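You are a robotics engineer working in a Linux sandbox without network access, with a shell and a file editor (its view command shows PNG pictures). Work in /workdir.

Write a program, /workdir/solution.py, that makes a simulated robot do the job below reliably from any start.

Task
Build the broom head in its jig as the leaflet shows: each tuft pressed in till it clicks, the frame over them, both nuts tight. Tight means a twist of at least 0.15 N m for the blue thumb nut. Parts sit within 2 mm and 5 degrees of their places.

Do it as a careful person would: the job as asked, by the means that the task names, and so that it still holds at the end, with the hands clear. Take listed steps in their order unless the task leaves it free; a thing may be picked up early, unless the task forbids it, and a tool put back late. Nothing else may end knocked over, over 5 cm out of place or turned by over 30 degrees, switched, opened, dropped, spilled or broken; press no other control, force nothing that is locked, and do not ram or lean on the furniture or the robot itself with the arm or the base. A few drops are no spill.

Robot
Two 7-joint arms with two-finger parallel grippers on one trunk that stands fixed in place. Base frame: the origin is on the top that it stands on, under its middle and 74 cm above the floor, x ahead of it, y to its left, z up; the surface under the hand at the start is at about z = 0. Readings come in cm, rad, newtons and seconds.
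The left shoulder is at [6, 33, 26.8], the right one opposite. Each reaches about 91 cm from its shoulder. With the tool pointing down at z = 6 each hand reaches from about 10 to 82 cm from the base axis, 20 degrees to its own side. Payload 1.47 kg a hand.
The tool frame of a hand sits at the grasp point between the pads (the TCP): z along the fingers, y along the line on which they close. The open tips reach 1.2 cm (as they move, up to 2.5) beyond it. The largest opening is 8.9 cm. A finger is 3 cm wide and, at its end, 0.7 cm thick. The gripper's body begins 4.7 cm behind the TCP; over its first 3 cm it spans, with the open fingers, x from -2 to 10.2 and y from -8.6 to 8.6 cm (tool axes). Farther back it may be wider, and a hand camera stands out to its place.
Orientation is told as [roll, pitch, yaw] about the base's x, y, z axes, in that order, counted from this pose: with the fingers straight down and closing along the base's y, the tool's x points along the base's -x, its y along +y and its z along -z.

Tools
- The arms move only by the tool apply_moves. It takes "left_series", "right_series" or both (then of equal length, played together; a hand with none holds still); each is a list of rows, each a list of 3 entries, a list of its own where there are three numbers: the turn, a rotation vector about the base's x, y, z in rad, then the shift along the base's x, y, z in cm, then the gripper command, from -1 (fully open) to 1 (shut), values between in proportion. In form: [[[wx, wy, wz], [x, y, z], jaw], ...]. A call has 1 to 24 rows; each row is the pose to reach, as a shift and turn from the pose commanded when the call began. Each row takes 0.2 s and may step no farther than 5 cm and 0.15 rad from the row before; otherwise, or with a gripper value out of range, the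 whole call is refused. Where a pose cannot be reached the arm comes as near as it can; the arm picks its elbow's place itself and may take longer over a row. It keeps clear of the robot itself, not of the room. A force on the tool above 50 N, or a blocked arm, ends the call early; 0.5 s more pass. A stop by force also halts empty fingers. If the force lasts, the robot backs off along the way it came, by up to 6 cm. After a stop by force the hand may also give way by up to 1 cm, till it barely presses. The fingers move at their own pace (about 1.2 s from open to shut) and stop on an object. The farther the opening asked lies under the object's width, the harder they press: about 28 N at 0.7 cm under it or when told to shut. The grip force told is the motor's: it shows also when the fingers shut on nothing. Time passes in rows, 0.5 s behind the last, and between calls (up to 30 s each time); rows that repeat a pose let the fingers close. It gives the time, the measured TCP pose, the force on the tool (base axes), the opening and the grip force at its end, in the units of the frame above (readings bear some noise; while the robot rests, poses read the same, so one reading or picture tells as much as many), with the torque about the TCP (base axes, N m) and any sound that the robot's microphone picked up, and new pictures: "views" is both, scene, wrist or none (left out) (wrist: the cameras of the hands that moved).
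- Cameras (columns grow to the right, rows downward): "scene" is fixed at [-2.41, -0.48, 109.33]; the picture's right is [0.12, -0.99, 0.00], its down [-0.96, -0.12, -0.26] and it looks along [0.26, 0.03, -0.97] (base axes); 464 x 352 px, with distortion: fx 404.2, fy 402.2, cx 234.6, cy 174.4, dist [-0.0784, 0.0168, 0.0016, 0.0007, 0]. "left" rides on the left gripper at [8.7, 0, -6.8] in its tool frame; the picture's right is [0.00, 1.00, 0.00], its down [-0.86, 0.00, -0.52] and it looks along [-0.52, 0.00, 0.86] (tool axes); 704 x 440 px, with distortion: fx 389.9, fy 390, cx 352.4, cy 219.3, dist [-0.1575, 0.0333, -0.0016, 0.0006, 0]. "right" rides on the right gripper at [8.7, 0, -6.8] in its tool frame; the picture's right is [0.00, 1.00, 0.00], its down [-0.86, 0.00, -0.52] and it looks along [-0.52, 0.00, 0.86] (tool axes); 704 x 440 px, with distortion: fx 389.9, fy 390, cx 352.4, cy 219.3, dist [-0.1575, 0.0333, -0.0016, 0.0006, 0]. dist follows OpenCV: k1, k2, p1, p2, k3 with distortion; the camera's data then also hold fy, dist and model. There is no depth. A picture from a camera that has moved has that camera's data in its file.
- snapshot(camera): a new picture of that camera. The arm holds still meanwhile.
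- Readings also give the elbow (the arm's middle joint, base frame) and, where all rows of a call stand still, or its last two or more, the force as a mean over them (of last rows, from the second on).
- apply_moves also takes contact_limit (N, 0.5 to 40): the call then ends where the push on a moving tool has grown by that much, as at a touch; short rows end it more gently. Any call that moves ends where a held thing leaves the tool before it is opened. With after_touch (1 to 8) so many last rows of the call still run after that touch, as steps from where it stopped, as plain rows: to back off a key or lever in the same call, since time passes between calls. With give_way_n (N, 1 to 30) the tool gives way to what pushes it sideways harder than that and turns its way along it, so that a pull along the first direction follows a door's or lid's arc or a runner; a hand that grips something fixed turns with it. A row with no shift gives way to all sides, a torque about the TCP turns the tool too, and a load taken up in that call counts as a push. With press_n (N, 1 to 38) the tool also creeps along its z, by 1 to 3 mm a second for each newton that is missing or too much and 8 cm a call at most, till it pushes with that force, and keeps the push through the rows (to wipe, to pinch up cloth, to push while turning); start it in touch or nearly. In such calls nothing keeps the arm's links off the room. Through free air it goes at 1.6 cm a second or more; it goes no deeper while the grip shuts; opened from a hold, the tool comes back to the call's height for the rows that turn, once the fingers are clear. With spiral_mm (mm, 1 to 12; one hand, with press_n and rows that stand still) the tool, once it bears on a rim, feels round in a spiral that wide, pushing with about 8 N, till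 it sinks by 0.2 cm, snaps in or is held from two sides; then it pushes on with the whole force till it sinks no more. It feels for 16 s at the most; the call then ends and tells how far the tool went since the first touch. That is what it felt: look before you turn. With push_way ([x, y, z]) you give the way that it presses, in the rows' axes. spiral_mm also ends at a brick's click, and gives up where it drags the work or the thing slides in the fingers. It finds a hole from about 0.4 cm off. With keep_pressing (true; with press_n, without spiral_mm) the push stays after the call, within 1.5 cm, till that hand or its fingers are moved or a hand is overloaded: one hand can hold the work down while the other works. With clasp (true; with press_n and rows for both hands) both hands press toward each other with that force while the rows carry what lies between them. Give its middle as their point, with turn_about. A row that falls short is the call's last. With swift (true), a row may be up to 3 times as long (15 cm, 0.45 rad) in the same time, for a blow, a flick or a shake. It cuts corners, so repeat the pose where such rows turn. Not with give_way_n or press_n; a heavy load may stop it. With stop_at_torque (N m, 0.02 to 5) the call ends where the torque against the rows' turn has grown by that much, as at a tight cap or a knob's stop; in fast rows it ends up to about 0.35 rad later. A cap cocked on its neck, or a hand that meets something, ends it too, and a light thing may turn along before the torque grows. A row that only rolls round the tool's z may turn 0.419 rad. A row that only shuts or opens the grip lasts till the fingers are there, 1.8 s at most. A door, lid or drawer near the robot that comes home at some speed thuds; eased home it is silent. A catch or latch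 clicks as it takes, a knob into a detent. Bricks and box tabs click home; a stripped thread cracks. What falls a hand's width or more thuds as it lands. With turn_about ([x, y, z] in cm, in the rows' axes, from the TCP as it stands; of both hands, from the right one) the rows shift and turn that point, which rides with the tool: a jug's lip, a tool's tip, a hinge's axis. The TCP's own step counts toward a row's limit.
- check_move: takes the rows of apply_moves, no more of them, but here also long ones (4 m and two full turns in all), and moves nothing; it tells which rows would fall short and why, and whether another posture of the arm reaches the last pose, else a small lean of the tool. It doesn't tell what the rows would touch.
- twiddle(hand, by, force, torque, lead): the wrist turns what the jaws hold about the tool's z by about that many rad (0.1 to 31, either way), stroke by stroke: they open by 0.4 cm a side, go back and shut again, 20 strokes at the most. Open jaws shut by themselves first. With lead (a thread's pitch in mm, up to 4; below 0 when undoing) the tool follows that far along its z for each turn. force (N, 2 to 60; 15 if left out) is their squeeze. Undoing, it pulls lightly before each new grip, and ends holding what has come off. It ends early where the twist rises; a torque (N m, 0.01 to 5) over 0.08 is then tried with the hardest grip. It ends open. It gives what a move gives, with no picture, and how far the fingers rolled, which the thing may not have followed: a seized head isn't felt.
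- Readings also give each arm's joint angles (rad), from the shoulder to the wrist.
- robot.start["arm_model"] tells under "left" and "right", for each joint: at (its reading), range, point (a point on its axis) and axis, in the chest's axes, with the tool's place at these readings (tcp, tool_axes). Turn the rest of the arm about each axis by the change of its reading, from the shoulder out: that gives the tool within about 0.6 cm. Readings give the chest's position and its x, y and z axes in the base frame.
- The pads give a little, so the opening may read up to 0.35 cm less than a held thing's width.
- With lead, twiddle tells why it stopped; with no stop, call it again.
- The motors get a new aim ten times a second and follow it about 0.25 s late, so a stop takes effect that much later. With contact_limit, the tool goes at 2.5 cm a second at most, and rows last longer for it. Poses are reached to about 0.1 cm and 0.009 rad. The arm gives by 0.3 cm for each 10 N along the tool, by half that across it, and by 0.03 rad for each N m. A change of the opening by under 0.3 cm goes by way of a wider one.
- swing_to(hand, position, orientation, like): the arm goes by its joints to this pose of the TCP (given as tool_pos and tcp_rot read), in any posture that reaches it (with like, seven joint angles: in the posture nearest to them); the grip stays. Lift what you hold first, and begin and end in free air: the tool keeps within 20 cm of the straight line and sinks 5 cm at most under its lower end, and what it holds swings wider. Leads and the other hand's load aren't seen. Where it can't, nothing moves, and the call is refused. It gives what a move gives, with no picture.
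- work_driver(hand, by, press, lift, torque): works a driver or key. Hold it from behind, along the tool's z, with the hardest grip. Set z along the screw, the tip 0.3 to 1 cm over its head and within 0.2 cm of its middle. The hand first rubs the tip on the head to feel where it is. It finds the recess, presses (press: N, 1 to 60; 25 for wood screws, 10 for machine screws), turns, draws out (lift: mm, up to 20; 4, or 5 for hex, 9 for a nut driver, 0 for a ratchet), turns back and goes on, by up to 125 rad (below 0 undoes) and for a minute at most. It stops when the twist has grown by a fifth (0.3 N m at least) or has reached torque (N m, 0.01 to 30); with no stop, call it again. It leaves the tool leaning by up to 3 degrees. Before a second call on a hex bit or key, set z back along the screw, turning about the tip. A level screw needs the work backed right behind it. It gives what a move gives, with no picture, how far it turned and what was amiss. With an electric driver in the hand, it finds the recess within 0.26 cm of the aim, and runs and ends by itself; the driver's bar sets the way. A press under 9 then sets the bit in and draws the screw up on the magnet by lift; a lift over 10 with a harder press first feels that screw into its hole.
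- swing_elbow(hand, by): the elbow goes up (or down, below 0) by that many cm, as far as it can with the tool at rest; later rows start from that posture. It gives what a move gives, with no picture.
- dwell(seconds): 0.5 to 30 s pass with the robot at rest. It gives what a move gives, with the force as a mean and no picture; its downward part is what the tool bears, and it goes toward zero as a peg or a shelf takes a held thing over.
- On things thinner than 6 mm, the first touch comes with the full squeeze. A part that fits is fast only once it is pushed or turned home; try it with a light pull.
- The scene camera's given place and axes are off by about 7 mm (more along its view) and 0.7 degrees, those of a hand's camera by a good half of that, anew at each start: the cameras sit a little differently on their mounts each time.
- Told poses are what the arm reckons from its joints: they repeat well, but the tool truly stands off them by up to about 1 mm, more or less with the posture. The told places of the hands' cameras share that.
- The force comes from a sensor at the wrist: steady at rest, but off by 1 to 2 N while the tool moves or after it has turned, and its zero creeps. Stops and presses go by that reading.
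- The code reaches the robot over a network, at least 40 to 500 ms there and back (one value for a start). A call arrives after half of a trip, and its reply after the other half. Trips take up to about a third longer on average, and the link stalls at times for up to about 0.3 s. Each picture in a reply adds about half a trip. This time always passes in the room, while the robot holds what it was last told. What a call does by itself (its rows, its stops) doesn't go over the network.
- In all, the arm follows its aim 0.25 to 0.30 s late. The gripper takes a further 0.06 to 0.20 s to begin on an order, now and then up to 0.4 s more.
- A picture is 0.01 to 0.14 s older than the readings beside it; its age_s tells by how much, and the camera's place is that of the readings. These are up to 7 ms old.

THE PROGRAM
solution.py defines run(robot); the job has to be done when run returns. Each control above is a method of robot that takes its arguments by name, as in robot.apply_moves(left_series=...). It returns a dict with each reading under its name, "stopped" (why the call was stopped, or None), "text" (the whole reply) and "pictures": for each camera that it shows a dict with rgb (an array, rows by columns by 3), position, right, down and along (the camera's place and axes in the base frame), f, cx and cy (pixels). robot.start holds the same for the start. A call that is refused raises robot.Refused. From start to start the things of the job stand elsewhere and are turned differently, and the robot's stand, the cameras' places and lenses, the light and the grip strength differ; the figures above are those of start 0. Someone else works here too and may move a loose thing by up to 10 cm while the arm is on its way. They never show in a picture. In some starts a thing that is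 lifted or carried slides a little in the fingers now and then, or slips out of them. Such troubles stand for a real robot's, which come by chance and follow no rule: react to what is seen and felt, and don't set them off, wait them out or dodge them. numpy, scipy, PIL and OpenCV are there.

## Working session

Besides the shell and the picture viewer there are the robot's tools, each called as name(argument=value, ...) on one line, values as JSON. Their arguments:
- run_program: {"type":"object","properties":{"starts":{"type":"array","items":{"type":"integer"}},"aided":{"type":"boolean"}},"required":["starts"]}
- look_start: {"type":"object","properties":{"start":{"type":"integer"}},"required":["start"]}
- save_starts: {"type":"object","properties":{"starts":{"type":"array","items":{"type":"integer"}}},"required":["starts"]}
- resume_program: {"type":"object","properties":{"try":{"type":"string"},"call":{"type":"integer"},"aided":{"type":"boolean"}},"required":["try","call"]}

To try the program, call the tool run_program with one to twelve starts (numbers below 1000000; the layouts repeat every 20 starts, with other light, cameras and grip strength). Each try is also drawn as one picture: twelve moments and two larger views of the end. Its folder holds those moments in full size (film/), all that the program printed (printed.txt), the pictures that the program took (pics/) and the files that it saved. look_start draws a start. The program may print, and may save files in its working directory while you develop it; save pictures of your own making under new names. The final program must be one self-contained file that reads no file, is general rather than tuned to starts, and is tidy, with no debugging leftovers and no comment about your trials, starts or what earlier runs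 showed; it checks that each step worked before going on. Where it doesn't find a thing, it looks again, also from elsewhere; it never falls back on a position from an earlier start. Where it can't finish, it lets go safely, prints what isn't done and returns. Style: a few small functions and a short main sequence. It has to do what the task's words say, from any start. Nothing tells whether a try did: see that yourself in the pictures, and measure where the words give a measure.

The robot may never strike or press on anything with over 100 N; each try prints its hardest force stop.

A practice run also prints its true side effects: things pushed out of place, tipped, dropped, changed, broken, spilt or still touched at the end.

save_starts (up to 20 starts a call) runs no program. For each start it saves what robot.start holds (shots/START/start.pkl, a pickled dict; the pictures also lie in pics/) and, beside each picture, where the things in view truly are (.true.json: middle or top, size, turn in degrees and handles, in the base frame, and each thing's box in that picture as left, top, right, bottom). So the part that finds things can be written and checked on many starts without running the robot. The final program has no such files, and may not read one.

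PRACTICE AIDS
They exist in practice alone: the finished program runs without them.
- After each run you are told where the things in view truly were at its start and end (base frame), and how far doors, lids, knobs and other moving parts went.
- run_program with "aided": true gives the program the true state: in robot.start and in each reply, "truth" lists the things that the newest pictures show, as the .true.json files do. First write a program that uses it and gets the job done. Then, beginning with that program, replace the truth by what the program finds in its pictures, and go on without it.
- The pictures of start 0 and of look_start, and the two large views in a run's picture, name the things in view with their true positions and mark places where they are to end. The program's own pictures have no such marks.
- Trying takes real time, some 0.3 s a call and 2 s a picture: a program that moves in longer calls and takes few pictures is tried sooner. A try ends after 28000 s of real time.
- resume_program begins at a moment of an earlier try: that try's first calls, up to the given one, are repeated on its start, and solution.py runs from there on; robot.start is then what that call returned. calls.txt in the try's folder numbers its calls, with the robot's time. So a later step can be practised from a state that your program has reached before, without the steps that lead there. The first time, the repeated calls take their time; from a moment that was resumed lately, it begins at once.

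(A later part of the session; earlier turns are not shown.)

run_program(starts=[140,143,144,145,146,147,149,151,152,153,154,157])

```text
start 140: the program ran to its end; ended at 2089 s after 1421 calls; force stops 0; side effects: none; picture: runs/026_start140/film.png
truly, at the start (base frame, cm): white clamp frame middle [30.0, 5.0, 3.4], turned -90.0 degrees; black bristle tuft middle [35.4, 35.3, 5.2], turned 90.0 degrees; black bristle tuft middle [33.7, 48.1, 4.3], turned 87.0 degrees; black bristle tuft middle [47.2, 26.4, 5.2], turned -54.0 degrees; black bristle tuft middle [48.4, 31.8, 5.2], turned 124.0 degrees; yellow bristle tuft middle [52.8, -24.7, 4.3], turned 98.0 degrees; yellow bristle tuft middle [19.1, -28.9, 4.3], turned 97.0 degrees; yellow bristle tuft middle [33.6, -38.0, 4.3], turned -116.0 degrees; yellow bristle tuft middle [23.3, -22.0, 4.3], turned -117.0 degrees; blue thumb nut middle [43.6, 22.9, 1.2], turned -178.0 degrees; blue thumb nut middle [50.7, -17.7, 1.0], turned -61.0 degrees; red broom block middle [39.5, 5.0, 6.7], turned -90.0 degrees; broom jig middle [35.5, 5.0, 3.4], turned -90.0 degrees; yellow tuft board middle [37.5, -25.5, 1.0], turned -90.0 degrees; broom head leaflet middle [62.3, 12.6, 13.3], turned -90.0 degrees; black tuft board middle [38.9, 34.3, 1.0], turned -91.0 degrees
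truly, at the end (base frame, cm): white clamp frame middle [39.6, 5.2, 8.9], turned -90.0 degrees; black bristle tuft middle [39.5, -1.4, 11.2], turned -90.0 degrees; black bristle tuft middle [39.5, 14.2, 11.2], turned -90.0 degrees; black bristle tuft middle [39.5, 11.6, 11.2], turned 90.0 degrees; yellow bristle tuft middle [39.5, 6.4, 11.2], turned -91.0 degrees; yellow bristle tuft middle [39.5, 3.8, 11.2], turned 90.0 degrees; yellow bristle tuft middle [39.5, 1.2, 11.2], turned 90.0 degrees; orange t-shirt middle [41.1, 67.9, 3.5], its own corners (two of the hem, then the upper outer ends) [[38.3, 64.5, 0.6], [39.4, 70.3, 0.5], [37.9, 76.5, 0.5], [44.8, 63.1, 0.5]], the middle of its top edge [42.7, 73.5, 2.6], 20% lying open; blue washing tub middle [40.0, 68.0, 3.5], turned -90.0 degrees; dish cloth middle [11.6, 69.4, 0.0], its own corners [[-1.1, 82.4, 0.1], [-1.6, 57.5, 0.1], [23.7, 56.8, 0.1], [24.1, 81.7, 0.1]], 100% lying open; yellow tuft board middle [37.5, -25.5, 1.0], turned -90.0 degrees; black tuft board middle [38.9, 34.3, 1.0], turned -91.0 degrees
Trouble with a thumb nut: it slid down the stud and its thread does not take, so it has to be turned over
The broom head is built.

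start 143: the program ran to its end; ended at 2600 s after 1730 calls; force stops 0; side effects: none; picture: runs/026_start143/film.png
truly, at the start (base frame, cm): white clamp frame middle [30.0, -5.0, 3.4], turned -90.0 degrees; black bristle tuft middle [50.6, 7.6, 4.3], turned -149.0 degrees; black bristle tuft middle [42.3, 36.4, 4.3], turned 147.0 degrees; black bristle tuft middle [22.3, 31.0, 4.3], turned 17.0 degrees; black bristle tuft middle [34.7, 39.5, 4.3], turned -177.0 degrees; yellow bristle tuft middle [51.3, -9.0, 4.3], turned -176.0 degrees; yellow bristle tuft middle [50.9, -27.1, 4.3], turned 9.0 degrees; yellow bristle tuft middle [52.9, -33.1, 1.2], turned 44.0 degrees; yellow bristle tuft middle [50.2, -48.8, 4.3], turned 0.0 degrees; blue thumb nut middle [29.8, 27.1, 1.9], turned 75.0 degrees; blue thumb nut middle [20.9, -7.6, 1.0], turned -94.0 degrees; red broom block middle [39.5, -5.0, 6.7], turned -90.0 degrees; broom jig middle [35.5, -5.0, 3.4], turned -90.0 degrees; black tuft board middle [37.7, 23.6, 1.0], turned -90.0 degrees; broom head leaflet middle [64.0, -5.0, 13.3], turned -90.0 degrees; yellow tuft board middle [37.5, -35.5, 1.0], turned -90.0 degrees
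truly, at the end (base frame, cm): white clamp frame middle [39.6, -5.0, 8.9], turned -91.0 degrees; black bristle tuft middle [39.6, 1.5, 11.2], turned 90.0 degrees; black bristle tuft middle [39.5, -11.5, 11.2], turned 89.0 degrees; black bristle tuft middle [39.7, 4.1, 11.2], turned 89.0 degrees; black bristle tuft middle [39.5, -14.1, 11.2], turned -91.0 degrees; yellow bristle tuft middle [39.5, -8.9, 11.2], turned 90.0 degrees; yellow bristle tuft middle [39.6, -3.7, 11.2], turned 89.0 degrees; yellow bristle tuft middle [39.6, -1.1, 11.2], turned -91.0 degrees; yellow bristle tuft middle [39.6, -6.3, 11.2], turned 90.0 degrees; blue thumb nut middle [39.4, -19.2, 10.5], turned 148.0 degrees; blue thumb nut middle [39.7, 9.2, 10.5], turned 57.0 degrees; orange t-shirt middle [41.1, 57.9, 3.5], its own corners (two of the hem, then the upper outer ends) [[38.3, 54.5, 0.6], [39.4, 60.3, 0.5], [37.9, 66.5, 0.5], [44.8, 53.1, 0.5]], the middle of its top edge [42.7, 63.5, 2.6], 20% lying open; blue washing tub middle [40.0, 58.0, 3.5], turned -90.0 degrees; yellow tuft board middle [37.5, -35.5, 1.0], turned -90.0 degrees; black tuft board middle [37.7, 23.6, 1.0], turned -90.0 degrees
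Trouble with a yellow tuft: the right hand was stopped in row 6 (right hand): the held thing left the tool; the commanded pose is now the measured one
Trouble with a yellow tuft: the right hand did not get there. stopped (right hand): the held thing left the tool; the commanded pose is now the measured one
Trouble with a thumb nut: it does not get tight
The broom head is built.

start 144: the program ran to its end; ended at 2227 s after 1331 calls; force stops 0; side effects: none; picture: runs/026_start144/film.png
truly, at the start (base frame, cm): white clamp frame middle [25.0, 10.0, 3.4], turned -90.0 degrees; black bristle tuft middle [23.5, 35.3, 5.2], turned -47.0 degrees; black bristle tuft middle [32.3, 51.6, 4.3], turned 6.0 degrees; black bristle tuft middle [45.9, 44.8, 4.3], turned -54.0 degrees; black bristle tuft middle [31.9, 32.2, 5.2], turned -134.0 degrees; yellow bristle tuft middle [11.7, 6.8, 4.3], turned -12.0 degrees; yellow bristle tuft middle [44.9, -34.9, 4.3], turned 114.0 degrees; yellow bristle tuft middle [8.6, -18.6, 4.3], turned 85.0 degrees; yellow bristle tuft middle [37.5, -10.4, 4.3], turned -67.0 degrees; blue thumb nut middle [15.3, 23.9, 1.0], turned 114.0 degrees; blue thumb nut middle [46.1, -27.8, 1.0], turned 109.0 degrees; red broom block middle [34.5, 10.0, 6.7], turned -90.0 degrees; yellow tuft board middle [32.5, -20.5, 1.0], turned -90.0 degrees; broom jig middle [30.5, 10.0, 3.4], turned -90.0 degrees; broom head leaflet middle [58.9, 18.0, 13.3], turned -89.0 degrees
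truly, at the end (base frame, cm): white clamp frame middle [25.0, 10.0, 3.4], turned -90.0 degrees; black bristle tuft middle [34.5, 16.6, 11.2], turned 90.0 degrees; black bristle tuft middle [34.5, 1.0, 11.2], turned -90.0 degrees; black bristle tuft middle [34.5, 3.6, 11.2], turned 90.0 degrees; black bristle tuft middle [47.2, 37.8, 1.6], turned -9.0 degrees; yellow bristle tuft middle [34.5, 6.2, 11.2], turned -89.0 degrees; yellow bristle tuft middle [34.5, 8.8, 11.2], turned 90.0 degrees; yellow bristle tuft middle [34.5, 14.0, 11.2], turned -90.0 degrees; yellow bristle tuft middle [34.5, 11.4, 11.2], turned 90.0 degrees; blue thumb nut middle [15.3, 23.9, 1.0], turned 114.0 degrees; blue thumb nut middle [46.1, -27.8, 1.0], turned 109.0 degrees; orange t-shirt middle [36.1, 72.9, 3.5], its own corners (two of the hem, then the upper outer ends) [[33.3, 69.5, 0.6], [34.4, 75.3, 0.5], [32.9, 81.5, 0.5], [39.8, 68.1, 0.5]], the middle of its top edge [37.7, 78.5, 2.6], 20% lying open; blue washing tub middle [35.0, 73.0, 3.5], turned -90.0 degrees; black tuft board middle [32.5, 40.5, 1.0], turned -90.0 degrees; yellow tuft board middle [32.5, -20.5, 1.0], turned -90.0 degrees; dish cloth middle [6.6, 74.4, 0.0], its own corners [[-6.2, 87.4, 0.1], [-6.6, 62.5, 0.1], [18.6, 61.8, 0.1], [19.1, 86.7, 0.1]], 100% lying open
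Trouble with a yellow tuft: the left arm refused a move: it found no way there; nothing moved
Trouble with a black tuft: the left hand did not get there. stopped (left hand): the held thing left the tool; the commanded pose is now the measured one
Trouble with a black tuft: the fingers missed it
Trouble with a black tuft: the fingers missed it
Trouble with a black tuft: the fingers missed it
Trouble with a black tuft: the fingers missed it
Trouble with a black tuft: the fingers missed it
Trouble with a black tuft: the fingers missed it
Trouble with a black tuft: the fingers missed it
Trouble with a black tuft: the fingers missed it
Not fitted: black tuft, clamp frame, thumb nut, thumb nut

start 145: the program ran to its end; ended at 1830 s after 1284 calls; force stops 0; side effects: none; picture: runs/026_start145/film.png
truly, at the start (base frame, cm): white clamp frame middle [30.0, -5.0, 3.4], turned -90.0 degrees; black bristle tuft middle [51.4, 16.8, 4.3], turned -175.0 degrees; black bristle tuft middle [34.8, 25.3, 5.2], turned -49.0 degrees; black bristle tuft middle [15.1, 16.9, 4.3], turned 171.0 degrees; black bristle tuft middle [24.9, 18.2, 4.3], turned -62.0 degrees; yellow bristle tuft middle [51.0, -19.3, 4.3], turned -15.0 degrees; yellow bristle tuft middle [40.5, -24.7, 5.2], turned -99.0 degrees; yellow bristle tuft middle [22.0, -44.7, 1.2], turned 32.0 degrees; blue thumb nut middle [27.6, 31.0, 1.9], turned 106.0 degrees; blue thumb nut middle [32.7, -27.5, 1.9], turned 155.0 degrees; red broom block middle [39.5, -5.0, 6.7], turned -90.0 degrees; broom jig middle [35.5, -5.0, 3.4], turned -90.0 degrees; black tuft board middle [37.7, 26.9, 1.0], turned -92.0 degrees; broom head leaflet middle [64.6, -5.5, 13.3], turned -90.0 degrees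; yellow tuft board middle [37.6, -32.5, 1.0], turned -88.0 degrees
truly, at the end (base frame, cm): white clamp frame middle [39.6, -5.2, 8.9], turned -91.0 degrees; black bristle tuft middle [39.5, -14.2, 11.2], turned -90.0 degrees; black bristle tuft middle [39.5, -11.6, 11.2], turned -91.0 degrees; black bristle tuft middle [39.6, 4.0, 11.2], turned -90.0 degrees; black bristle tuft middle [39.6, 1.4, 11.2], turned 90.0 degrees; yellow bristle tuft middle [39.6, -3.8, 11.2], turned -90.0 degrees; yellow bristle tuft middle [39.5, -6.4, 11.2], turned -90.0 degrees; yellow bristle tuft middle [39.6, -1.2, 11.2], turned -90.0 degrees; yellow bristle tuft middle [39.5, -9.0, 11.2], turned -90.0 degrees; blue thumb nut middle [39.5, -19.3, 10.5], turned -80.0 degrees; blue thumb nut middle [39.7, 9.1, 10.5], turned -64.0 degrees; orange t-shirt middle [41.1, 57.9, 3.5], its own corners (two of the hem, then the upper outer ends) [[38.3, 54.5, 0.6], [39.4, 60.3, 0.5], [37.9, 66.5, 0.5], [44.8, 53.1, 0.5]], the middle of its top edge [42.7, 63.5, 2.6], 20% lying open; blue washing tub middle [40.0, 58.0, 3.5], turned -90.0 degrees; dish cloth middle [11.6, 59.4, 0.0], its own corners [[-1.1, 72.4, 0.1], [-1.6, 47.5, 0.1], [23.7, 46.8, 0.1], [24.1, 71.7, 0.1]], 100% lying open; black tuft board middle [37.7, 26.9, 1.0], turned -92.0 degrees; yellow tuft board middle [37.6, -32.5, 1.0], turned -88.0 degrees
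Trouble with a black tuft: it does not click
The broom head is built.

start 146: the program ran to its end; ended at 2520 s after 1531 calls; force stops 0; side effects: none; picture: runs/026_start146/film.png
truly, at the start (base frame, cm): white clamp frame middle [25.0, 10.0, 3.4], turned -90.0 degrees; black bristle tuft middle [42.4, 30.1, 4.3], turned -112.0 degrees; black bristle tuft middle [38.0, 53.4, 4.3], turned 67.0 degrees; black bristle tuft middle [24.0, 48.5, 5.2], turned -3.0 degrees; black bristle tuft middle [18.3, 34.1, 4.3], turned -130.0 degrees; yellow bristle tuft middle [17.9, -20.9, 4.3], turned -20.0 degrees; yellow bristle tuft middle [23.2, -10.5, 4.3], turned 61.0 degrees; yellow bristle tuft middle [47.3, -17.4, 4.3], turned 151.0 degrees; yellow bristle tuft middle [48.2, -29.9, 4.3], turned 134.0 degrees; blue thumb nut middle [35.0, 31.0, 1.5], turned -14.0 degrees; blue thumb nut middle [29.3, -34.5, 1.0], turned 5.0 degrees; red broom block middle [34.5, 10.0, 6.7], turned -90.0 degrees; broom jig middle [30.5, 10.0, 3.4], turned -90.0 degrees; yellow tuft board middle [32.5, -20.5, 1.0], turned -90.0 degrees; broom head leaflet middle [58.0, 15.0, 13.3], turned -91.0 degrees; black tuft board middle [32.5, 40.5, 1.0], turned -90.0 degrees
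truly, at the end (base frame, cm): white clamp frame middle [34.7, 10.3, 8.9], turned -90.0 degrees; black bristle tuft middle [34.6, 1.1, 11.2], turned 90.0 degrees; black bristle tuft middle [34.6, 3.7, 11.2], turned 90.0 degrees; black bristle tuft middle [34.7, 16.7, 11.2], turned 90.0 degrees; black bristle tuft middle [34.7, 19.3, 11.2], turned -90.0 degrees; yellow bristle tuft middle [34.7, 14.1, 11.2], turned -90.0 degrees; yellow bristle tuft middle [34.6, 6.3, 11.2], turned -90.0 degrees; yellow bristle tuft middle [34.7, 11.5, 11.2], turned 90.0 degrees; yellow bristle tuft middle [34.7, 8.9, 11.2], turned -90.0 degrees; blue thumb nut middle [34.6, -4.0, 10.5], turned 60.0 degrees; blue thumb nut middle [34.7, 24.4, 10.5], turned 136.0 degrees; orange t-shirt middle [36.1, 72.9, 3.5], its own corners (two of the hem, then the upper outer ends) [[33.3, 69.5, 0.6], [34.4, 75.3, 0.5], [32.9, 81.5, 0.5], [39.8, 68.1, 0.5]], the middle of its top edge [37.7, 78.5, 2.6], 20% lying open; blue washing tub middle [35.0, 73.0, 3.5], turned -90.0 degrees; black tuft board middle [32.5, 40.5, 1.0], turned -90.0 degrees; yellow tuft board middle [32.5, -20.5, 1.0], turned -90.0 degrees; dish cloth middle [6.6, 74.4, 0.0], its own corners [[-6.2, 87.4, 0.1], [-6.6, 62.5, 0.1], [18.6, 61.8, 0.1], [19.1, 86.7, 0.1]], 100% lying open
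Trouble with a thumb nut: the fingers missed it
The broom head is built.

start 147: the program ran to its end; ended at 1574 s after 1093 calls; force stops 0; side effects: none; picture: runs/026_start147/film.png
truly, at the start (base frame, cm): white clamp frame middle [30.0, 15.0, 3.4], turned -90.0 degrees; black bristle tuft middle [21.4, 34.2, 4.3], turned -54.0 degrees; black bristle tuft middle [29.1, 42.1, 5.2], turned -28.0 degrees; black bristle tuft middle [50.5, 44.8, 4.3], turned 87.0 degrees; black bristle tuft middle [44.5, 56.2, 4.3], turned -67.0 degrees; yellow bristle tuft middle [23.0, -7.2, 4.3], turned 65.0 degrees; yellow bristle tuft middle [43.9, -16.1, 5.2], turned -109.0 degrees; yellow bristle tuft middle [37.6, -30.3, 4.3], turned -114.0 degrees; yellow bristle tuft middle [33.9, -22.3, 5.2], turned -38.0 degrees; blue thumb nut middle [21.9, 50.8, 1.0], turned 28.0 degrees; blue thumb nut middle [35.1, -5.0, 1.0], turned -89.0 degrees; black tuft board middle [37.5, 45.5, 1.0], turned -90.0 degrees; red broom block middle [39.5, 15.0, 6.7], turned -90.0 degrees; yellow tuft board middle [37.5, -15.5, 1.0], turned -90.0 degrees; broom jig middle [35.5, 15.0, 3.4], turned -90.0 degrees; broom head leaflet middle [64.6, 14.5, 13.3], turned -91.0 degrees
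truly, at the end (base frame, cm): white clamp frame middle [39.6, 15.1, 8.9], turned -91.0 degrees; black bristle tuft middle [39.6, 24.2, 11.2], turned 89.0 degrees; black bristle tuft middle [39.6, 21.6, 11.2], turned 90.0 degrees; black bristle tuft middle [39.5, 6.0, 11.2], turned 90.0 degrees; black bristle tuft middle [39.5, 8.6, 11.2], turned 90.0 degrees; yellow bristle tuft middle [39.6, 16.4, 11.2], turned 89.0 degrees; yellow bristle tuft middle [39.5, 13.8, 11.2], turned -91.0 degrees; yellow bristle tuft middle [39.5, 11.2, 11.2], turned 90.0 degrees; yellow bristle tuft middle [39.6, 19.0, 11.2], turned 89.0 degrees; blue thumb nut middle [39.4, 0.9, 10.5], turned -32.0 degrees; blue thumb nut middle [39.7, 29.3, 10.5], turned -34.0 degrees; black tuft board middle [37.5, 45.5, 1.0], turned -90.0 degrees; orange t-shirt middle [41.1, 77.9, 3.5], its own corners (two of the hem, then the upper outer ends) [[38.3, 74.5, 0.6], [39.4, 80.3, 0.5], [37.9, 86.5, 0.5], [44.8, 73.1, 0.5]], the middle of its top edge [42.6, 83.5, 2.6], 20% lying open; blue washing tub middle [40.0, 78.0, 3.5], turned -90.0 degrees; yellow tuft board middle [37.5, -15.5, 1.0], turned -90.0 degrees
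The broom head is built.

start 149: the program ran to its end; ended at 2122 s after 1310 calls; force stops 0; side effects: none; picture: runs/026_start149/film.png
truly, at the start (base frame, cm): white clamp frame middle [25.0, 0.0, 3.4], turned -90.0 degrees; black bristle tuft middle [34.3, 32.3, 5.2], turned 175.0 degrees; black bristle tuft middle [17.4, 27.7, 4.3], turned 75.0 degrees; black bristle tuft middle [19.2, 21.1, 4.3], turned -51.0 degrees; black bristle tuft middle [37.2, 40.4, 4.3], turned 153.0 degrees; yellow bristle tuft middle [45.9, -43.4, 4.3], turned 128.0 degrees; yellow bristle tuft middle [17.5, -30.3, 4.3], turned 172.0 degrees; yellow bristle tuft middle [22.1, -36.1, 5.2], turned -157.0 degrees; yellow bristle tuft middle [49.8, -26.5, 1.6], turned -87.0 degrees; blue thumb nut middle [46.9, 44.1, 1.0], turned 57.0 degrees; blue thumb nut middle [33.1, -42.4, 1.0], turned 83.0 degrees; red broom block middle [34.5, 0.0, 6.7], turned -90.0 degrees; broom jig middle [30.5, 0.0, 3.4], turned -90.0 degrees; yellow tuft board middle [32.5, -30.5, 1.0], turned -90.0 degrees; broom head leaflet middle [58.0, 2.9, 13.3], turned -91.0 degrees; black tuft board middle [32.5, 30.5, 1.0], turned -90.0 degrees
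truly, at the end (base frame, cm): white clamp frame middle [34.5, 0.1, 8.9], turned -90.0 degrees; black bristle tuft middle [34.5, -6.4, 11.2], turned 90.0 degrees; black bristle tuft middle [34.5, 9.2, 11.2], turned -90.0 degrees; black bristle tuft middle [34.5, 6.6, 11.2], turned 90.0 degrees; black bristle tuft middle [34.5, -9.0, 11.2], turned 90.0 degrees; yellow bristle tuft middle [34.5, -1.2, 11.2], turned -91.0 degrees; yellow bristle tuft middle [34.5, -3.8, 11.2], turned 90.0 degrees; yellow bristle tuft middle [34.5, 1.4, 11.2], turned -91.0 degrees; yellow bristle tuft middle [34.5, 4.0, 11.2], turned -91.0 degrees; blue thumb nut middle [34.5, 14.3, 10.5], turned 103.0 degrees; blue thumb nut middle [34.4, -14.1, 10.5], turned 138.0 degrees; orange t-shirt middle [36.1, 62.9, 3.5], its own corners (two of the hem, then the upper outer ends) [[33.3, 59.5, 0.6], [34.4, 65.3, 0.5], [32.9, 71.5, 0.5], [39.8, 58.1, 0.5]], the middle of its top edge [37.7, 68.5, 2.6], 20% lying open; blue washing tub middle [35.0, 63.0, 3.5], turned -90.0 degrees; dish cloth middle [6.6, 64.4, 0.0], its own corners [[-6.2, 77.4, 0.1], [-6.6, 52.5, 0.1], [18.6, 51.8, 0.1], [19.1, 76.7, 0.1]], 100% lying open; yellow tuft board middle [32.5, -30.5, 1.0], turned -90.0 degrees; black tuft board middle [32.5, 30.5, 1.0], turned -90.0 degrees
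The broom head is built.

start 151: the program ran to its end; ended at 1890 s after 1385 calls; force stops 0; side effects: none; picture: runs/026_start151/film.png
truly, at the start (base frame, cm): white clamp frame middle [30.0, 15.0, 3.4], turned -90.0 degrees; black bristle tuft middle [21.9, 58.1, 1.2], turned -35.0 degrees; black bristle tuft middle [50.7, 32.9, 4.3], turned 8.0 degrees; black bristle tuft middle [32.0, 58.4, 4.3], turned -25.0 degrees; black bristle tuft middle [44.2, 35.8, 4.3], turned 66.0 degrees; yellow bristle tuft middle [52.1, -10.1, 4.3], turned 19.0 degrees; yellow bristle tuft middle [19.5, -5.6, 4.3], turned 109.0 degrees; yellow bristle tuft middle [24.0, -12.8, 4.3], turned -108.0 degrees; yellow bristle tuft middle [36.3, -30.1, 4.3], turned -31.0 degrees; blue thumb nut middle [22.1, 37.6, 1.0], turned -56.0 degrees; blue thumb nut middle [34.4, -14.9, 1.9], turned 154.0 degrees; red broom block middle [39.5, 15.0, 6.7], turned -90.0 degrees; broom jig middle [35.5, 15.0, 3.4], turned -90.0 degrees; yellow tuft board middle [37.5, -15.5, 1.0], turned -90.0 degrees; broom head leaflet middle [64.0, 15.8, 13.3], turned -91.0 degrees; black tuft board middle [37.5, 45.5, 1.0], turned -90.0 degrees
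truly, at the end (base frame, cm): white clamp frame middle [39.5, 15.0, 8.9], turned -90.0 degrees; black bristle tuft middle [39.6, 24.2, 11.2], turned 90.0 degrees; black bristle tuft middle [39.5, 6.0, 11.2], turned 90.0 degrees; black bristle tuft middle [39.5, 8.6, 11.2], turned -90.0 degrees; black bristle tuft middle [39.5, 21.6, 11.2], turned 90.0 degrees; yellow bristle tuft middle [39.5, 11.2, 11.2], turned 90.0 degrees; yellow bristle tuft middle [39.5, 19.0, 11.2], turned -90.0 degrees; yellow bristle tuft middle [39.5, 16.4, 11.2], turned -90.0 degrees; yellow bristle tuft middle [39.5, 13.8, 11.2], turned -90.0 degrees; blue thumb nut middle [39.5, 0.9, 10.5], turned 109.0 degrees; blue thumb nut middle [39.6, 29.3, 10.5], turned -97.0 degrees; black tuft board middle [37.5, 45.5, 1.0], turned -90.0 degrees; orange t-shirt middle [41.1, 77.9, 3.5], its own corners (two of the hem, then the upper outer ends) [[38.3, 74.5, 0.6], [39.4, 80.3, 0.5], [37.9, 86.5, 0.5], [44.8, 73.1, 0.5]], the middle of its top edge [42.6, 83.5, 2.6], 20% lying open; blue washing tub middle [40.0, 78.0, 3.5], turned -90.0 degrees; yellow tuft board middle [37.5, -15.5, 1.0], turned -90.0 degrees; dish cloth middle [11.6, 79.4, 0.0], its own corners [[-1.2, 92.4, 0.1], [-1.6, 67.5, 0.1], [23.6, 66.8, 0.1], [24.1, 91.7, 0.1]], 100% lying open
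Trouble with a thumb nut: it does not go in
The broom head is built.

start 152: the program ran to its end; ended at 4389 s after 2290 calls; force stops 0; side effects: none; picture: runs/026_start152/film.png
truly, at the start (base frame, cm): white clamp frame middle [30.0, 5.0, 3.4], turned -90.0 degrees; black bristle tuft middle [27.4, 42.0, 5.2], turned 159.0 degrees; black bristle tuft middle [44.3, 43.3, 5.2], turned -120.0 degrees; black bristle tuft middle [31.6, 25.5, 4.3], turned 118.0 degrees; black bristle tuft middle [52.9, 31.2, 4.3], turned 114.0 degrees; yellow bristle tuft middle [49.4, 5.7, 4.3], turned -173.0 degrees; yellow bristle tuft middle [48.1, -22.4, 5.2], turned 130.0 degrees; yellow bristle tuft middle [29.0, -33.5, 5.2], turned 131.0 degrees; yellow bristle tuft middle [37.8, -40.4, 4.3], turned -115.0 degrees; blue thumb nut middle [42.5, 24.2, 1.2], turned -167.0 degrees; blue thumb nut middle [23.6, -21.5, 1.0], turned -169.0 degrees; red broom block middle [39.5, 5.0, 6.7], turned -90.0 degrees; yellow tuft board middle [38.9, -25.9, 1.0], turned -93.0 degrees; broom jig middle [35.5, 5.0, 3.4], turned -90.0 degrees; black tuft board middle [37.5, 35.5, 1.0], turned -90.0 degrees; broom head leaflet middle [63.5, 6.1, 13.3], turned -86.0 degrees
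truly, at the end (base frame, cm): white clamp frame middle [39.4, 4.9, 8.9], turned -90.0 degrees; black bristle tuft middle [39.5, 14.1, 11.2], turned -90.0 degrees; black bristle tuft middle [39.4, -1.5, 11.2], turned 90.0 degrees; black bristle tuft middle [39.5, 11.5, 11.2], turned -90.0 degrees; black bristle tuft middle [39.4, -4.1, 11.2], turned -90.0 degrees; yellow bristle tuft middle [39.5, 8.9, 11.2], turned 89.0 degrees; yellow bristle tuft middle [39.5, 6.3, 11.2], turned 90.0 degrees; yellow bristle tuft middle [39.4, 1.1, 11.2], turned -90.0 degrees; yellow bristle tuft middle [39.4, 3.7, 11.2], turned 89.0 degrees; blue thumb nut middle [39.4, -9.2, 10.5], turned 174.0 degrees; blue thumb nut middle [39.5, 19.2, 10.5], turned 126.0 degrees; orange t-shirt middle [41.1, 67.9, 3.5], its own corners (two of the hem, then the upper outer ends) [[38.3, 64.5, 0.6], [39.4, 70.3, 0.5], [37.9, 76.5, 0.5], [44.8, 63.1, 0.5]], the middle of its top edge [42.7, 73.5, 2.6], 20% lying open; blue washing tub middle [40.0, 68.0, 3.5], turned -90.0 degrees; dish cloth middle [11.6, 69.4, 0.0], its own corners [[-1.1, 82.4, 0.1], [-1.6, 57.5, 0.1], [23.7, 56.8, 0.1], [24.1, 81.7, 0.1]], 100% lying open; black tuft board middle [37.5, 35.5, 1.0], turned -90.0 degrees; yellow tuft board middle [38.9, -25.9, 1.0], turned -93.0 degrees
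Trouble with a yellow tuft: the left hand was stopped in row 7 (left hand): the held thing left the tool; the commanded pose is now the measured one
Trouble with a thumb nut: the left hand was stopped in row 6 (left hand): the held thing left the tool; the commanded pose is now the measured one
Trouble with a thumb nut: it slid down the stud and its thread does not take, so it has to be turned over
Trouble with a thumb nut: the left hand was stopped in row 9 (left hand): the held thing left the tool; the commanded pose is now the measured one
Trouble with a thumb nut: the fingers missed it
Trouble with a thumb nut: the left hand was stopped in row 7 (left hand): the held thing left the tool; the commanded pose is now the measured one
Trouble with a thumb nut: the left hand was stopped in row 9 (left hand): the held thing left the tool; the commanded pose is now the measured one
Trouble with a thumb nut: the left hand was stopped in row 9 (left hand): the held thing left the tool; the commanded pose is now the measured one
The broom head is built.

start 153: the program ran to its end; ended at 2809 s after 1520 calls; force stops 0; side effects: none; picture: runs/026_start153/film.png
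truly, at the start (base frame, cm): white clamp frame middle [25.0, -10.0, 3.4], turned -90.0 degrees; black bristle tuft middle [47.5, 17.1, 1.2], turned 160.0 degrees; black bristle tuft middle [33.7, 34.1, 2.7], turned 139.0 degrees; black bristle tuft middle [40.7, 29.2, 5.2], turned 123.0 degrees; black bristle tuft middle [32.2, 13.7, 5.2], turned -2.0 degrees; yellow bristle tuft middle [24.8, -35.0, 5.2], turned -180.0 degrees; yellow bristle tuft middle [44.1, -15.6, 4.3], turned 145.0 degrees; yellow bristle tuft middle [44.0, -22.5, 4.3], turned -9.0 degrees; blue thumb nut middle [41.5, 10.0, 1.2], turned -162.0 degrees; blue thumb nut middle [35.1, -36.9, 1.9], turned 78.0 degrees; yellow tuft board middle [33.7, -39.5, 1.0], turned -91.0 degrees; red broom block middle [34.5, -10.0, 6.7], turned -90.0 degrees; broom head leaflet middle [58.8, -10.1, 13.3], turned -87.0 degrees; broom jig middle [30.5, -10.0, 3.4], turned -90.0 degrees; black tuft board middle [32.4, 21.7, 1.0], turned -95.0 degrees
truly, at the end (base frame, cm): white clamp frame middle [34.6, -10.0, 8.9], turned -90.0 degrees; black bristle tuft middle [34.6, -1.0, 11.2], turned -91.0 degrees; black bristle tuft middle [34.6, -3.6, 11.2], turned -90.0 degrees; black bristle tuft middle [34.5, -16.6, 11.2], turned 89.0 degrees; black bristle tuft middle [34.5, -19.2, 11.2], turned -90.0 degrees; yellow bristle tuft middle [34.6, -6.2, 11.2], turned 90.0 degrees; yellow bristle tuft middle [34.6, -14.0, 11.2], turned -90.0 degrees; yellow bristle tuft middle [34.6, -8.8, 11.2], turned -90.0 degrees; yellow bristle tuft middle [34.6, -11.4, 11.2], turned 90.0 degrees; blue thumb nut middle [34.5, -24.3, 10.5], turned 97.0 degrees; blue thumb nut middle [34.6, 4.1, 10.5], turned -109.0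 degrees; orange t-shirt middle [36.1, 52.9, 3.5], its own corners (two of the hem, then the upper outer ends) [[33.3, 49.5, 0.6], [34.4, 55.3, 0.5], [32.9, 61.6, 0.5], [39.8, 48.1, 0.5]], the middle of its top edge [37.7, 58.5, 2.6], 20% lying open; blue washing tub middle [35.0, 53.0, 3.5], turned -90.0 degrees; yellow tuft board middle [33.7, -39.5, 1.0], turned -91.0 degrees; black tuft board middle [32.4, 21.7, 1.0], turned -95.0 degrees; dish cloth middle [6.6, 54.4, 0.0], its own corners [[-6.1, 67.4, 0.1], [-6.6, 42.5, 0.1], [18.7, 41.8, 0.1], [19.1, 66.7, 0.1]], 100% lying open
Trouble with a thumb nut: it is no longer where it was
The broom head is built.

start 154: the program ran to its end; ended at 2313 s after 1561 calls; force stops 0; side effects: none; picture: runs/026_start154/film.png
truly, at the start (base frame, cm): white clamp frame middle [24.9, 14.9, 3.4], turned -89.0 degrees; black bristle tuft middle [29.8, 33.1, 2.5], turned 158.0 degrees; black bristle tuft middle [29.8, 58.0, 4.3], turned 70.0 degrees; black bristle tuft middle [17.1, 36.5, 4.3], turned -42.0 degrees; black bristle tuft middle [27.0, 53.5, 5.2], turned -93.0 degrees; yellow bristle tuft middle [12.1, -13.5, 4.3], turned -119.0 degrees; yellow bristle tuft middle [10.6, -4.1, 4.3], turned 67.0 degrees; yellow bristle tuft middle [20.7, -11.5, 4.3], turned -174.0 degrees; yellow bristle tuft middle [10.9, 14.8, 4.3], turned 124.0 degrees; blue thumb nut middle [42.8, 46.3, 1.9], turned 176.0 degrees; blue thumb nut middle [41.5, -29.7, 1.0], turned -14.0 degrees; red broom block middle [34.5, 15.0, 6.7], turned -90.0 degrees; dish cloth middle [6.6, 79.4, 0.0], its own corners [[-6.2, 92.4, 0.1], [-6.6, 67.5, 0.1], [18.6, 66.8, 0.1], [19.1, 91.7, 0.1]], 100% lying open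; broom jig middle [30.5, 15.0, 3.4], turned -90.0 degrees; yellow tuft board middle [34.9, -14.2, 1.0], turned -89.0 degrees; broom head leaflet middle [58.3, 23.1, 13.3], turned -88.0 degrees
truly, at the end (base frame, cm): white clamp frame middle [34.5, 15.1, 8.9], turned -91.0 degrees; black bristle tuft middle [34.5, 24.1, 11.2], turned -91.0 degrees; black bristle tuft middle [34.5, 21.5, 11.2], turned -90.0 degrees; yellow bristle tuft middle [34.5, 18.9, 11.2], turned 90.0 degrees; yellow bristle tuft middle [34.5, 16.3, 11.2], turned -91.0 degrees; blue thumb nut middle [34.6, 29.2, 10.5], turned -27.0 degrees; black tuft board middle [32.5, 45.5, 1.0], turned -90.0 degrees; orange t-shirt middle [36.1, 77.9, 3.5], its own corners (two of the hem, then the upper outer ends) [[33.3, 74.5, 0.6], [34.4, 80.3, 0.5], [32.9, 86.5, 0.5], [39.8, 73.1, 0.5]], the middle of its top edge [37.6, 83.5, 2.6], 20% lying open; blue washing tub middle [35.0, 78.0, 3.5], turned -90.0 degrees; yellow tuft board middle [34.9, -14.2, 1.0], turned -89.0 degrees; dish cloth middle [6.6, 79.4, 0.0], its own corners [[-6.2, 92.4, 0.1], [-6.6, 67.5, 0.1], [18.6, 66.8, 0.1], [19.1, 91.7, 0.1]], 100% lying open
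Trouble with a thumb nut: it is no longer where it was
The broom head is built.

start 157: the program ran to its end; ended at 1880 s after 1034 calls; force stops 0; side effects: none; picture: runs/026_start157/film.png
truly, at the start (base frame, cm): white clamp frame middle [30.0, 15.0, 3.4], turned -90.0 degrees; black bristle tuft middle [23.5, 34.0, 1.6], turned -28.0 degrees; black bristle tuft middle [23.0, 54.7, 4.3], turned -19.0 degrees; black bristle tuft middle [51.1, 58.9, 4.3], turned 84.0 degrees; black bristle tuft middle [49.0, 23.4, 4.3], turned -79.0 degrees; yellow bristle tuft middle [21.6, -11.8, 4.3], turned -100.0 degrees; yellow bristle tuft middle [35.6, -28.8, 4.3], turned 41.0 degrees; yellow bristle tuft middle [50.2, -1.5, 4.3], turned 14.0 degrees; yellow bristle tuft middle [49.7, -26.2, 4.3], turned 28.0 degrees; blue thumb nut middle [37.0, 58.4, 1.0], turned -11.0 degrees; blue thumb nut middle [41.5, -30.2, 1.0], turned -111.0 degrees; red broom block middle [39.5, 15.0, 6.7], turned -90.0 degrees; broom jig middle [35.5, 15.0, 3.4], turned -90.0 degrees; yellow tuft board middle [37.5, -15.5, 1.0], turned -90.0 degrees; broom head leaflet middle [63.9, 11.8, 13.3], turned -88.0 degrees; black tuft board middle [38.7, 44.1, 1.0], turned -97.0 degrees
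truly, at the end (base frame, cm): white clamp frame middle [39.5, 15.0, 8.9], turned -91.0 degrees; black bristle tuft middle [39.6, 24.2, 11.2], turned -90.0 degrees; black bristle tuft middle [39.5, 8.6, 11.2], turned 90.0 degrees; black bristle tuft middle [39.5, 6.0, 11.2], turned 89.0 degrees; black bristle tuft middle [39.6, 21.6, 11.2], turned -90.0 degrees; yellow bristle tuft middle [39.5, 19.0, 11.2], turned -90.0 degrees; yellow bristle tuft middle [39.5, 16.4, 11.2], turned 90.0 degrees; yellow bristle tuft middle [39.5, 11.2, 11.2], turned 90.0 degrees; yellow bristle tuft middle [39.5, 13.8, 11.2], turned 89.0 degrees; blue thumb nut middle [39.6, 29.3, 10.5], turned 38.0 degrees; blue thumb nut middle [39.4, 0.9, 10.5], turned -49.0 degrees; black tuft board middle [38.7, 44.1, 1.0], turned -97.0 degrees; orange t-shirt middle [41.1, 77.9, 3.5], its own corners (two of the hem, then the upper outer ends) [[38.3, 74.5, 0.6], [39.4, 80.3, 0.5], [37.9, 86.5, 0.5], [44.8, 73.1, 0.5]], the middle of its top edge [42.6, 83.5, 2.6], 20% lying open; blue washing tub middle [40.0, 78.0, 3.5], turned -90.0 degrees; yellow tuft board middle [37.5, -15.5, 1.0], turned -90.0 degrees; dish cloth middle [11.6, 79.4, 0.0], its own corners [[-1.2, 92.4, 0.1], [-1.6, 67.5, 0.1], [23.6, 66.8, 0.1], [24.1, 91.7, 0.1]], 100% lying open
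The broom head is built.
```

```bash
cd /workdir && ls runs/026_start144 runs/026_start144/film | head -40 && ls runs/026_start144/pics | wc -l && cat runs/026_start144/printed.txt && head -5 runs/026_start144/calls.txt | cut -c1-400 && grep -n "left the tool" runs/026_start144/calls.txt | cut -c1-300; cat dev/t42.py; cat dev/t44.py
```

```text
runs/026_start144:
calls.txt
film
film.png
pics
printed.txt
solution.py

runs/026_start144/film:
00_0s.png
01_46s.png
02_117s.png
03_183s.png
04_297s.png
05_474s.png
06_802s.png
07_989s.png
08_1245s.png
09_1536s.png
10_1890s.png
11_2227s.png
482
Trouble with a yellow tuft: the left arm refused a move: it found no way there; nothing moved
Trouble with a black tuft: the left hand did not get there. stopped (left hand): the held thing left the tool; the commanded pose is now the measured one
Trouble with a black tuft: the fingers missed it
Trouble with a black tuft: the fingers missed it
Trouble with a black tuft: the fingers missed it
Trouble with a black tuft: the fingers missed it
Trouble with a black tuft: the fingers missed it
Trouble with a black tuft: the fingers missed it
Trouble with a black tuft: the fingers missed it
Trouble with a black tuft: the fingers missed it
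Not fitted: black tuft, clamp frame, thumb nut, thumb nut
1 1.5 s apply_moves
2 3.6 s swing_to
3 4.6 s apply_moves
4 5.8 s apply_moves
5 8.1 s swing_to
import cv2,glob,sys,os,numpy as np
def last(run,k): return sorted([f for f in glob.glob(f'/workdir/runs/{run}/pics/*.png')],key=lambda f:int(os.path.basename(f).split('_')[0]))[-k:]
def sheet(name,items,cols,sc):
    ims=[]
    for f in items:
        im=cv2.resize(cv2.imread(f),None,fx=sc,fy=sc,interpolation=cv2.INTER_AREA); cv2.putText(im,f.split('start')[1][:3]+' '+os.path.basename(f)[:-4],(5,22),0,.7,(0,255,0),2); ims.append(im)
    while len(ims)%cols: ims.append(ims[0]*0)
    cv2.imwrite(f'/workdir/v/{name}.png',np.vstack([np.hstack(ims[i:i+cols]) for i in range(0,len(ims),cols)]))
if __name__=='__main__':
    sheet('a',[f for s in (120,122,128) for f in last(f'021_start{s}',4)],4,.7)
    sheet('b',[last(f'021_start{s}',4)[0] for s in (121,123,124,125,126,127,129)],3,.75)
exec(open('/workdir/dev/off.py').read())
import json,os
CAM=shift(8.7,0,-6.8); CAM[:3,:3]=np.transpose([[0,1,0],[-.856,0,-.517],[-.517,0,.856]])
def shots(run):
    F=sorted(glob.glob(f'/workdir/runs/{run}/pics/*.png'),key=lambda f:int(os.path.basename(f).split('_')[0]))
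    F=[f for f in F if not os.path.basename(f).startswith('000')]
    C=[int(l.split()[0]) for l in open(f'/workdir/runs/{run}/calls.txt') if 'snapshot' in l]
    return list(zip(C,F))
def mkview(b,f):
    p=json.load(open(f[:-3]+'json')); p['rgb']=cv2.imread(f)[:,:,::-1]
    T=shift(*p['position']); T[:3,:3]=np.transpose([p['right'],p['down'],p['along']])
    return View(types.SimpleNamespace(mount=b.arms['right' in os.path.basename(f)].mount,width=8.9,pose=T@inverse(CAM)),p)
def mkbench(run,xy):
    class R: start=pickle.load(open(f'/workdir/shots/{int(run.split("start")[1])%20}/start.pkl','rb'))
    b=Bench(R); b.block=Thing(BLOCK,shift(*xy)); b.place_room(); return b
def feed(b,run,a,z):
    V=[mkview(b,f) for c,f in shots(run) if a<=c<=z]
    b.look_round=lambda arm,l:[v for v in V if v.mount is arm.mount]; return V
if __name__=='__main__':
    run='022_start134'; b=mkbench(run,(34.5,15)); st=[s for s,_ in leaflet_steps()]
    for s in st[:8]: s.pose=s.pose@turn(z=QUARTER)
    feed(b,run,11,76); b.survey(st[0]); b.mounted=st[:2]
    print(len(feed(b,run,415,486))); b.survey(st[2]); print(b.block.place,np.degrees(heading(b.block.pose)))
    print([(p.place,p.axis) for p in b.loose if p.shape is YELLOW_TUFT])
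    g,sp=plan_grasp(b,st[2]); tool=g.part.pose@g.hold; a=g.arm; print(a.name,g.effort,tool[:3,3],tool[:3,2])
    for n,P in (('goal',tool),('raised',raised(tool)),('back',tool@shift(z=-6)),('raised back',raised(tool@shift(z=-6)))):
        q=a.posture(P); r,J,_=a.chain(q); print(n,q,'elbow',J[3],'wall',b.room[2].distance(J))
```

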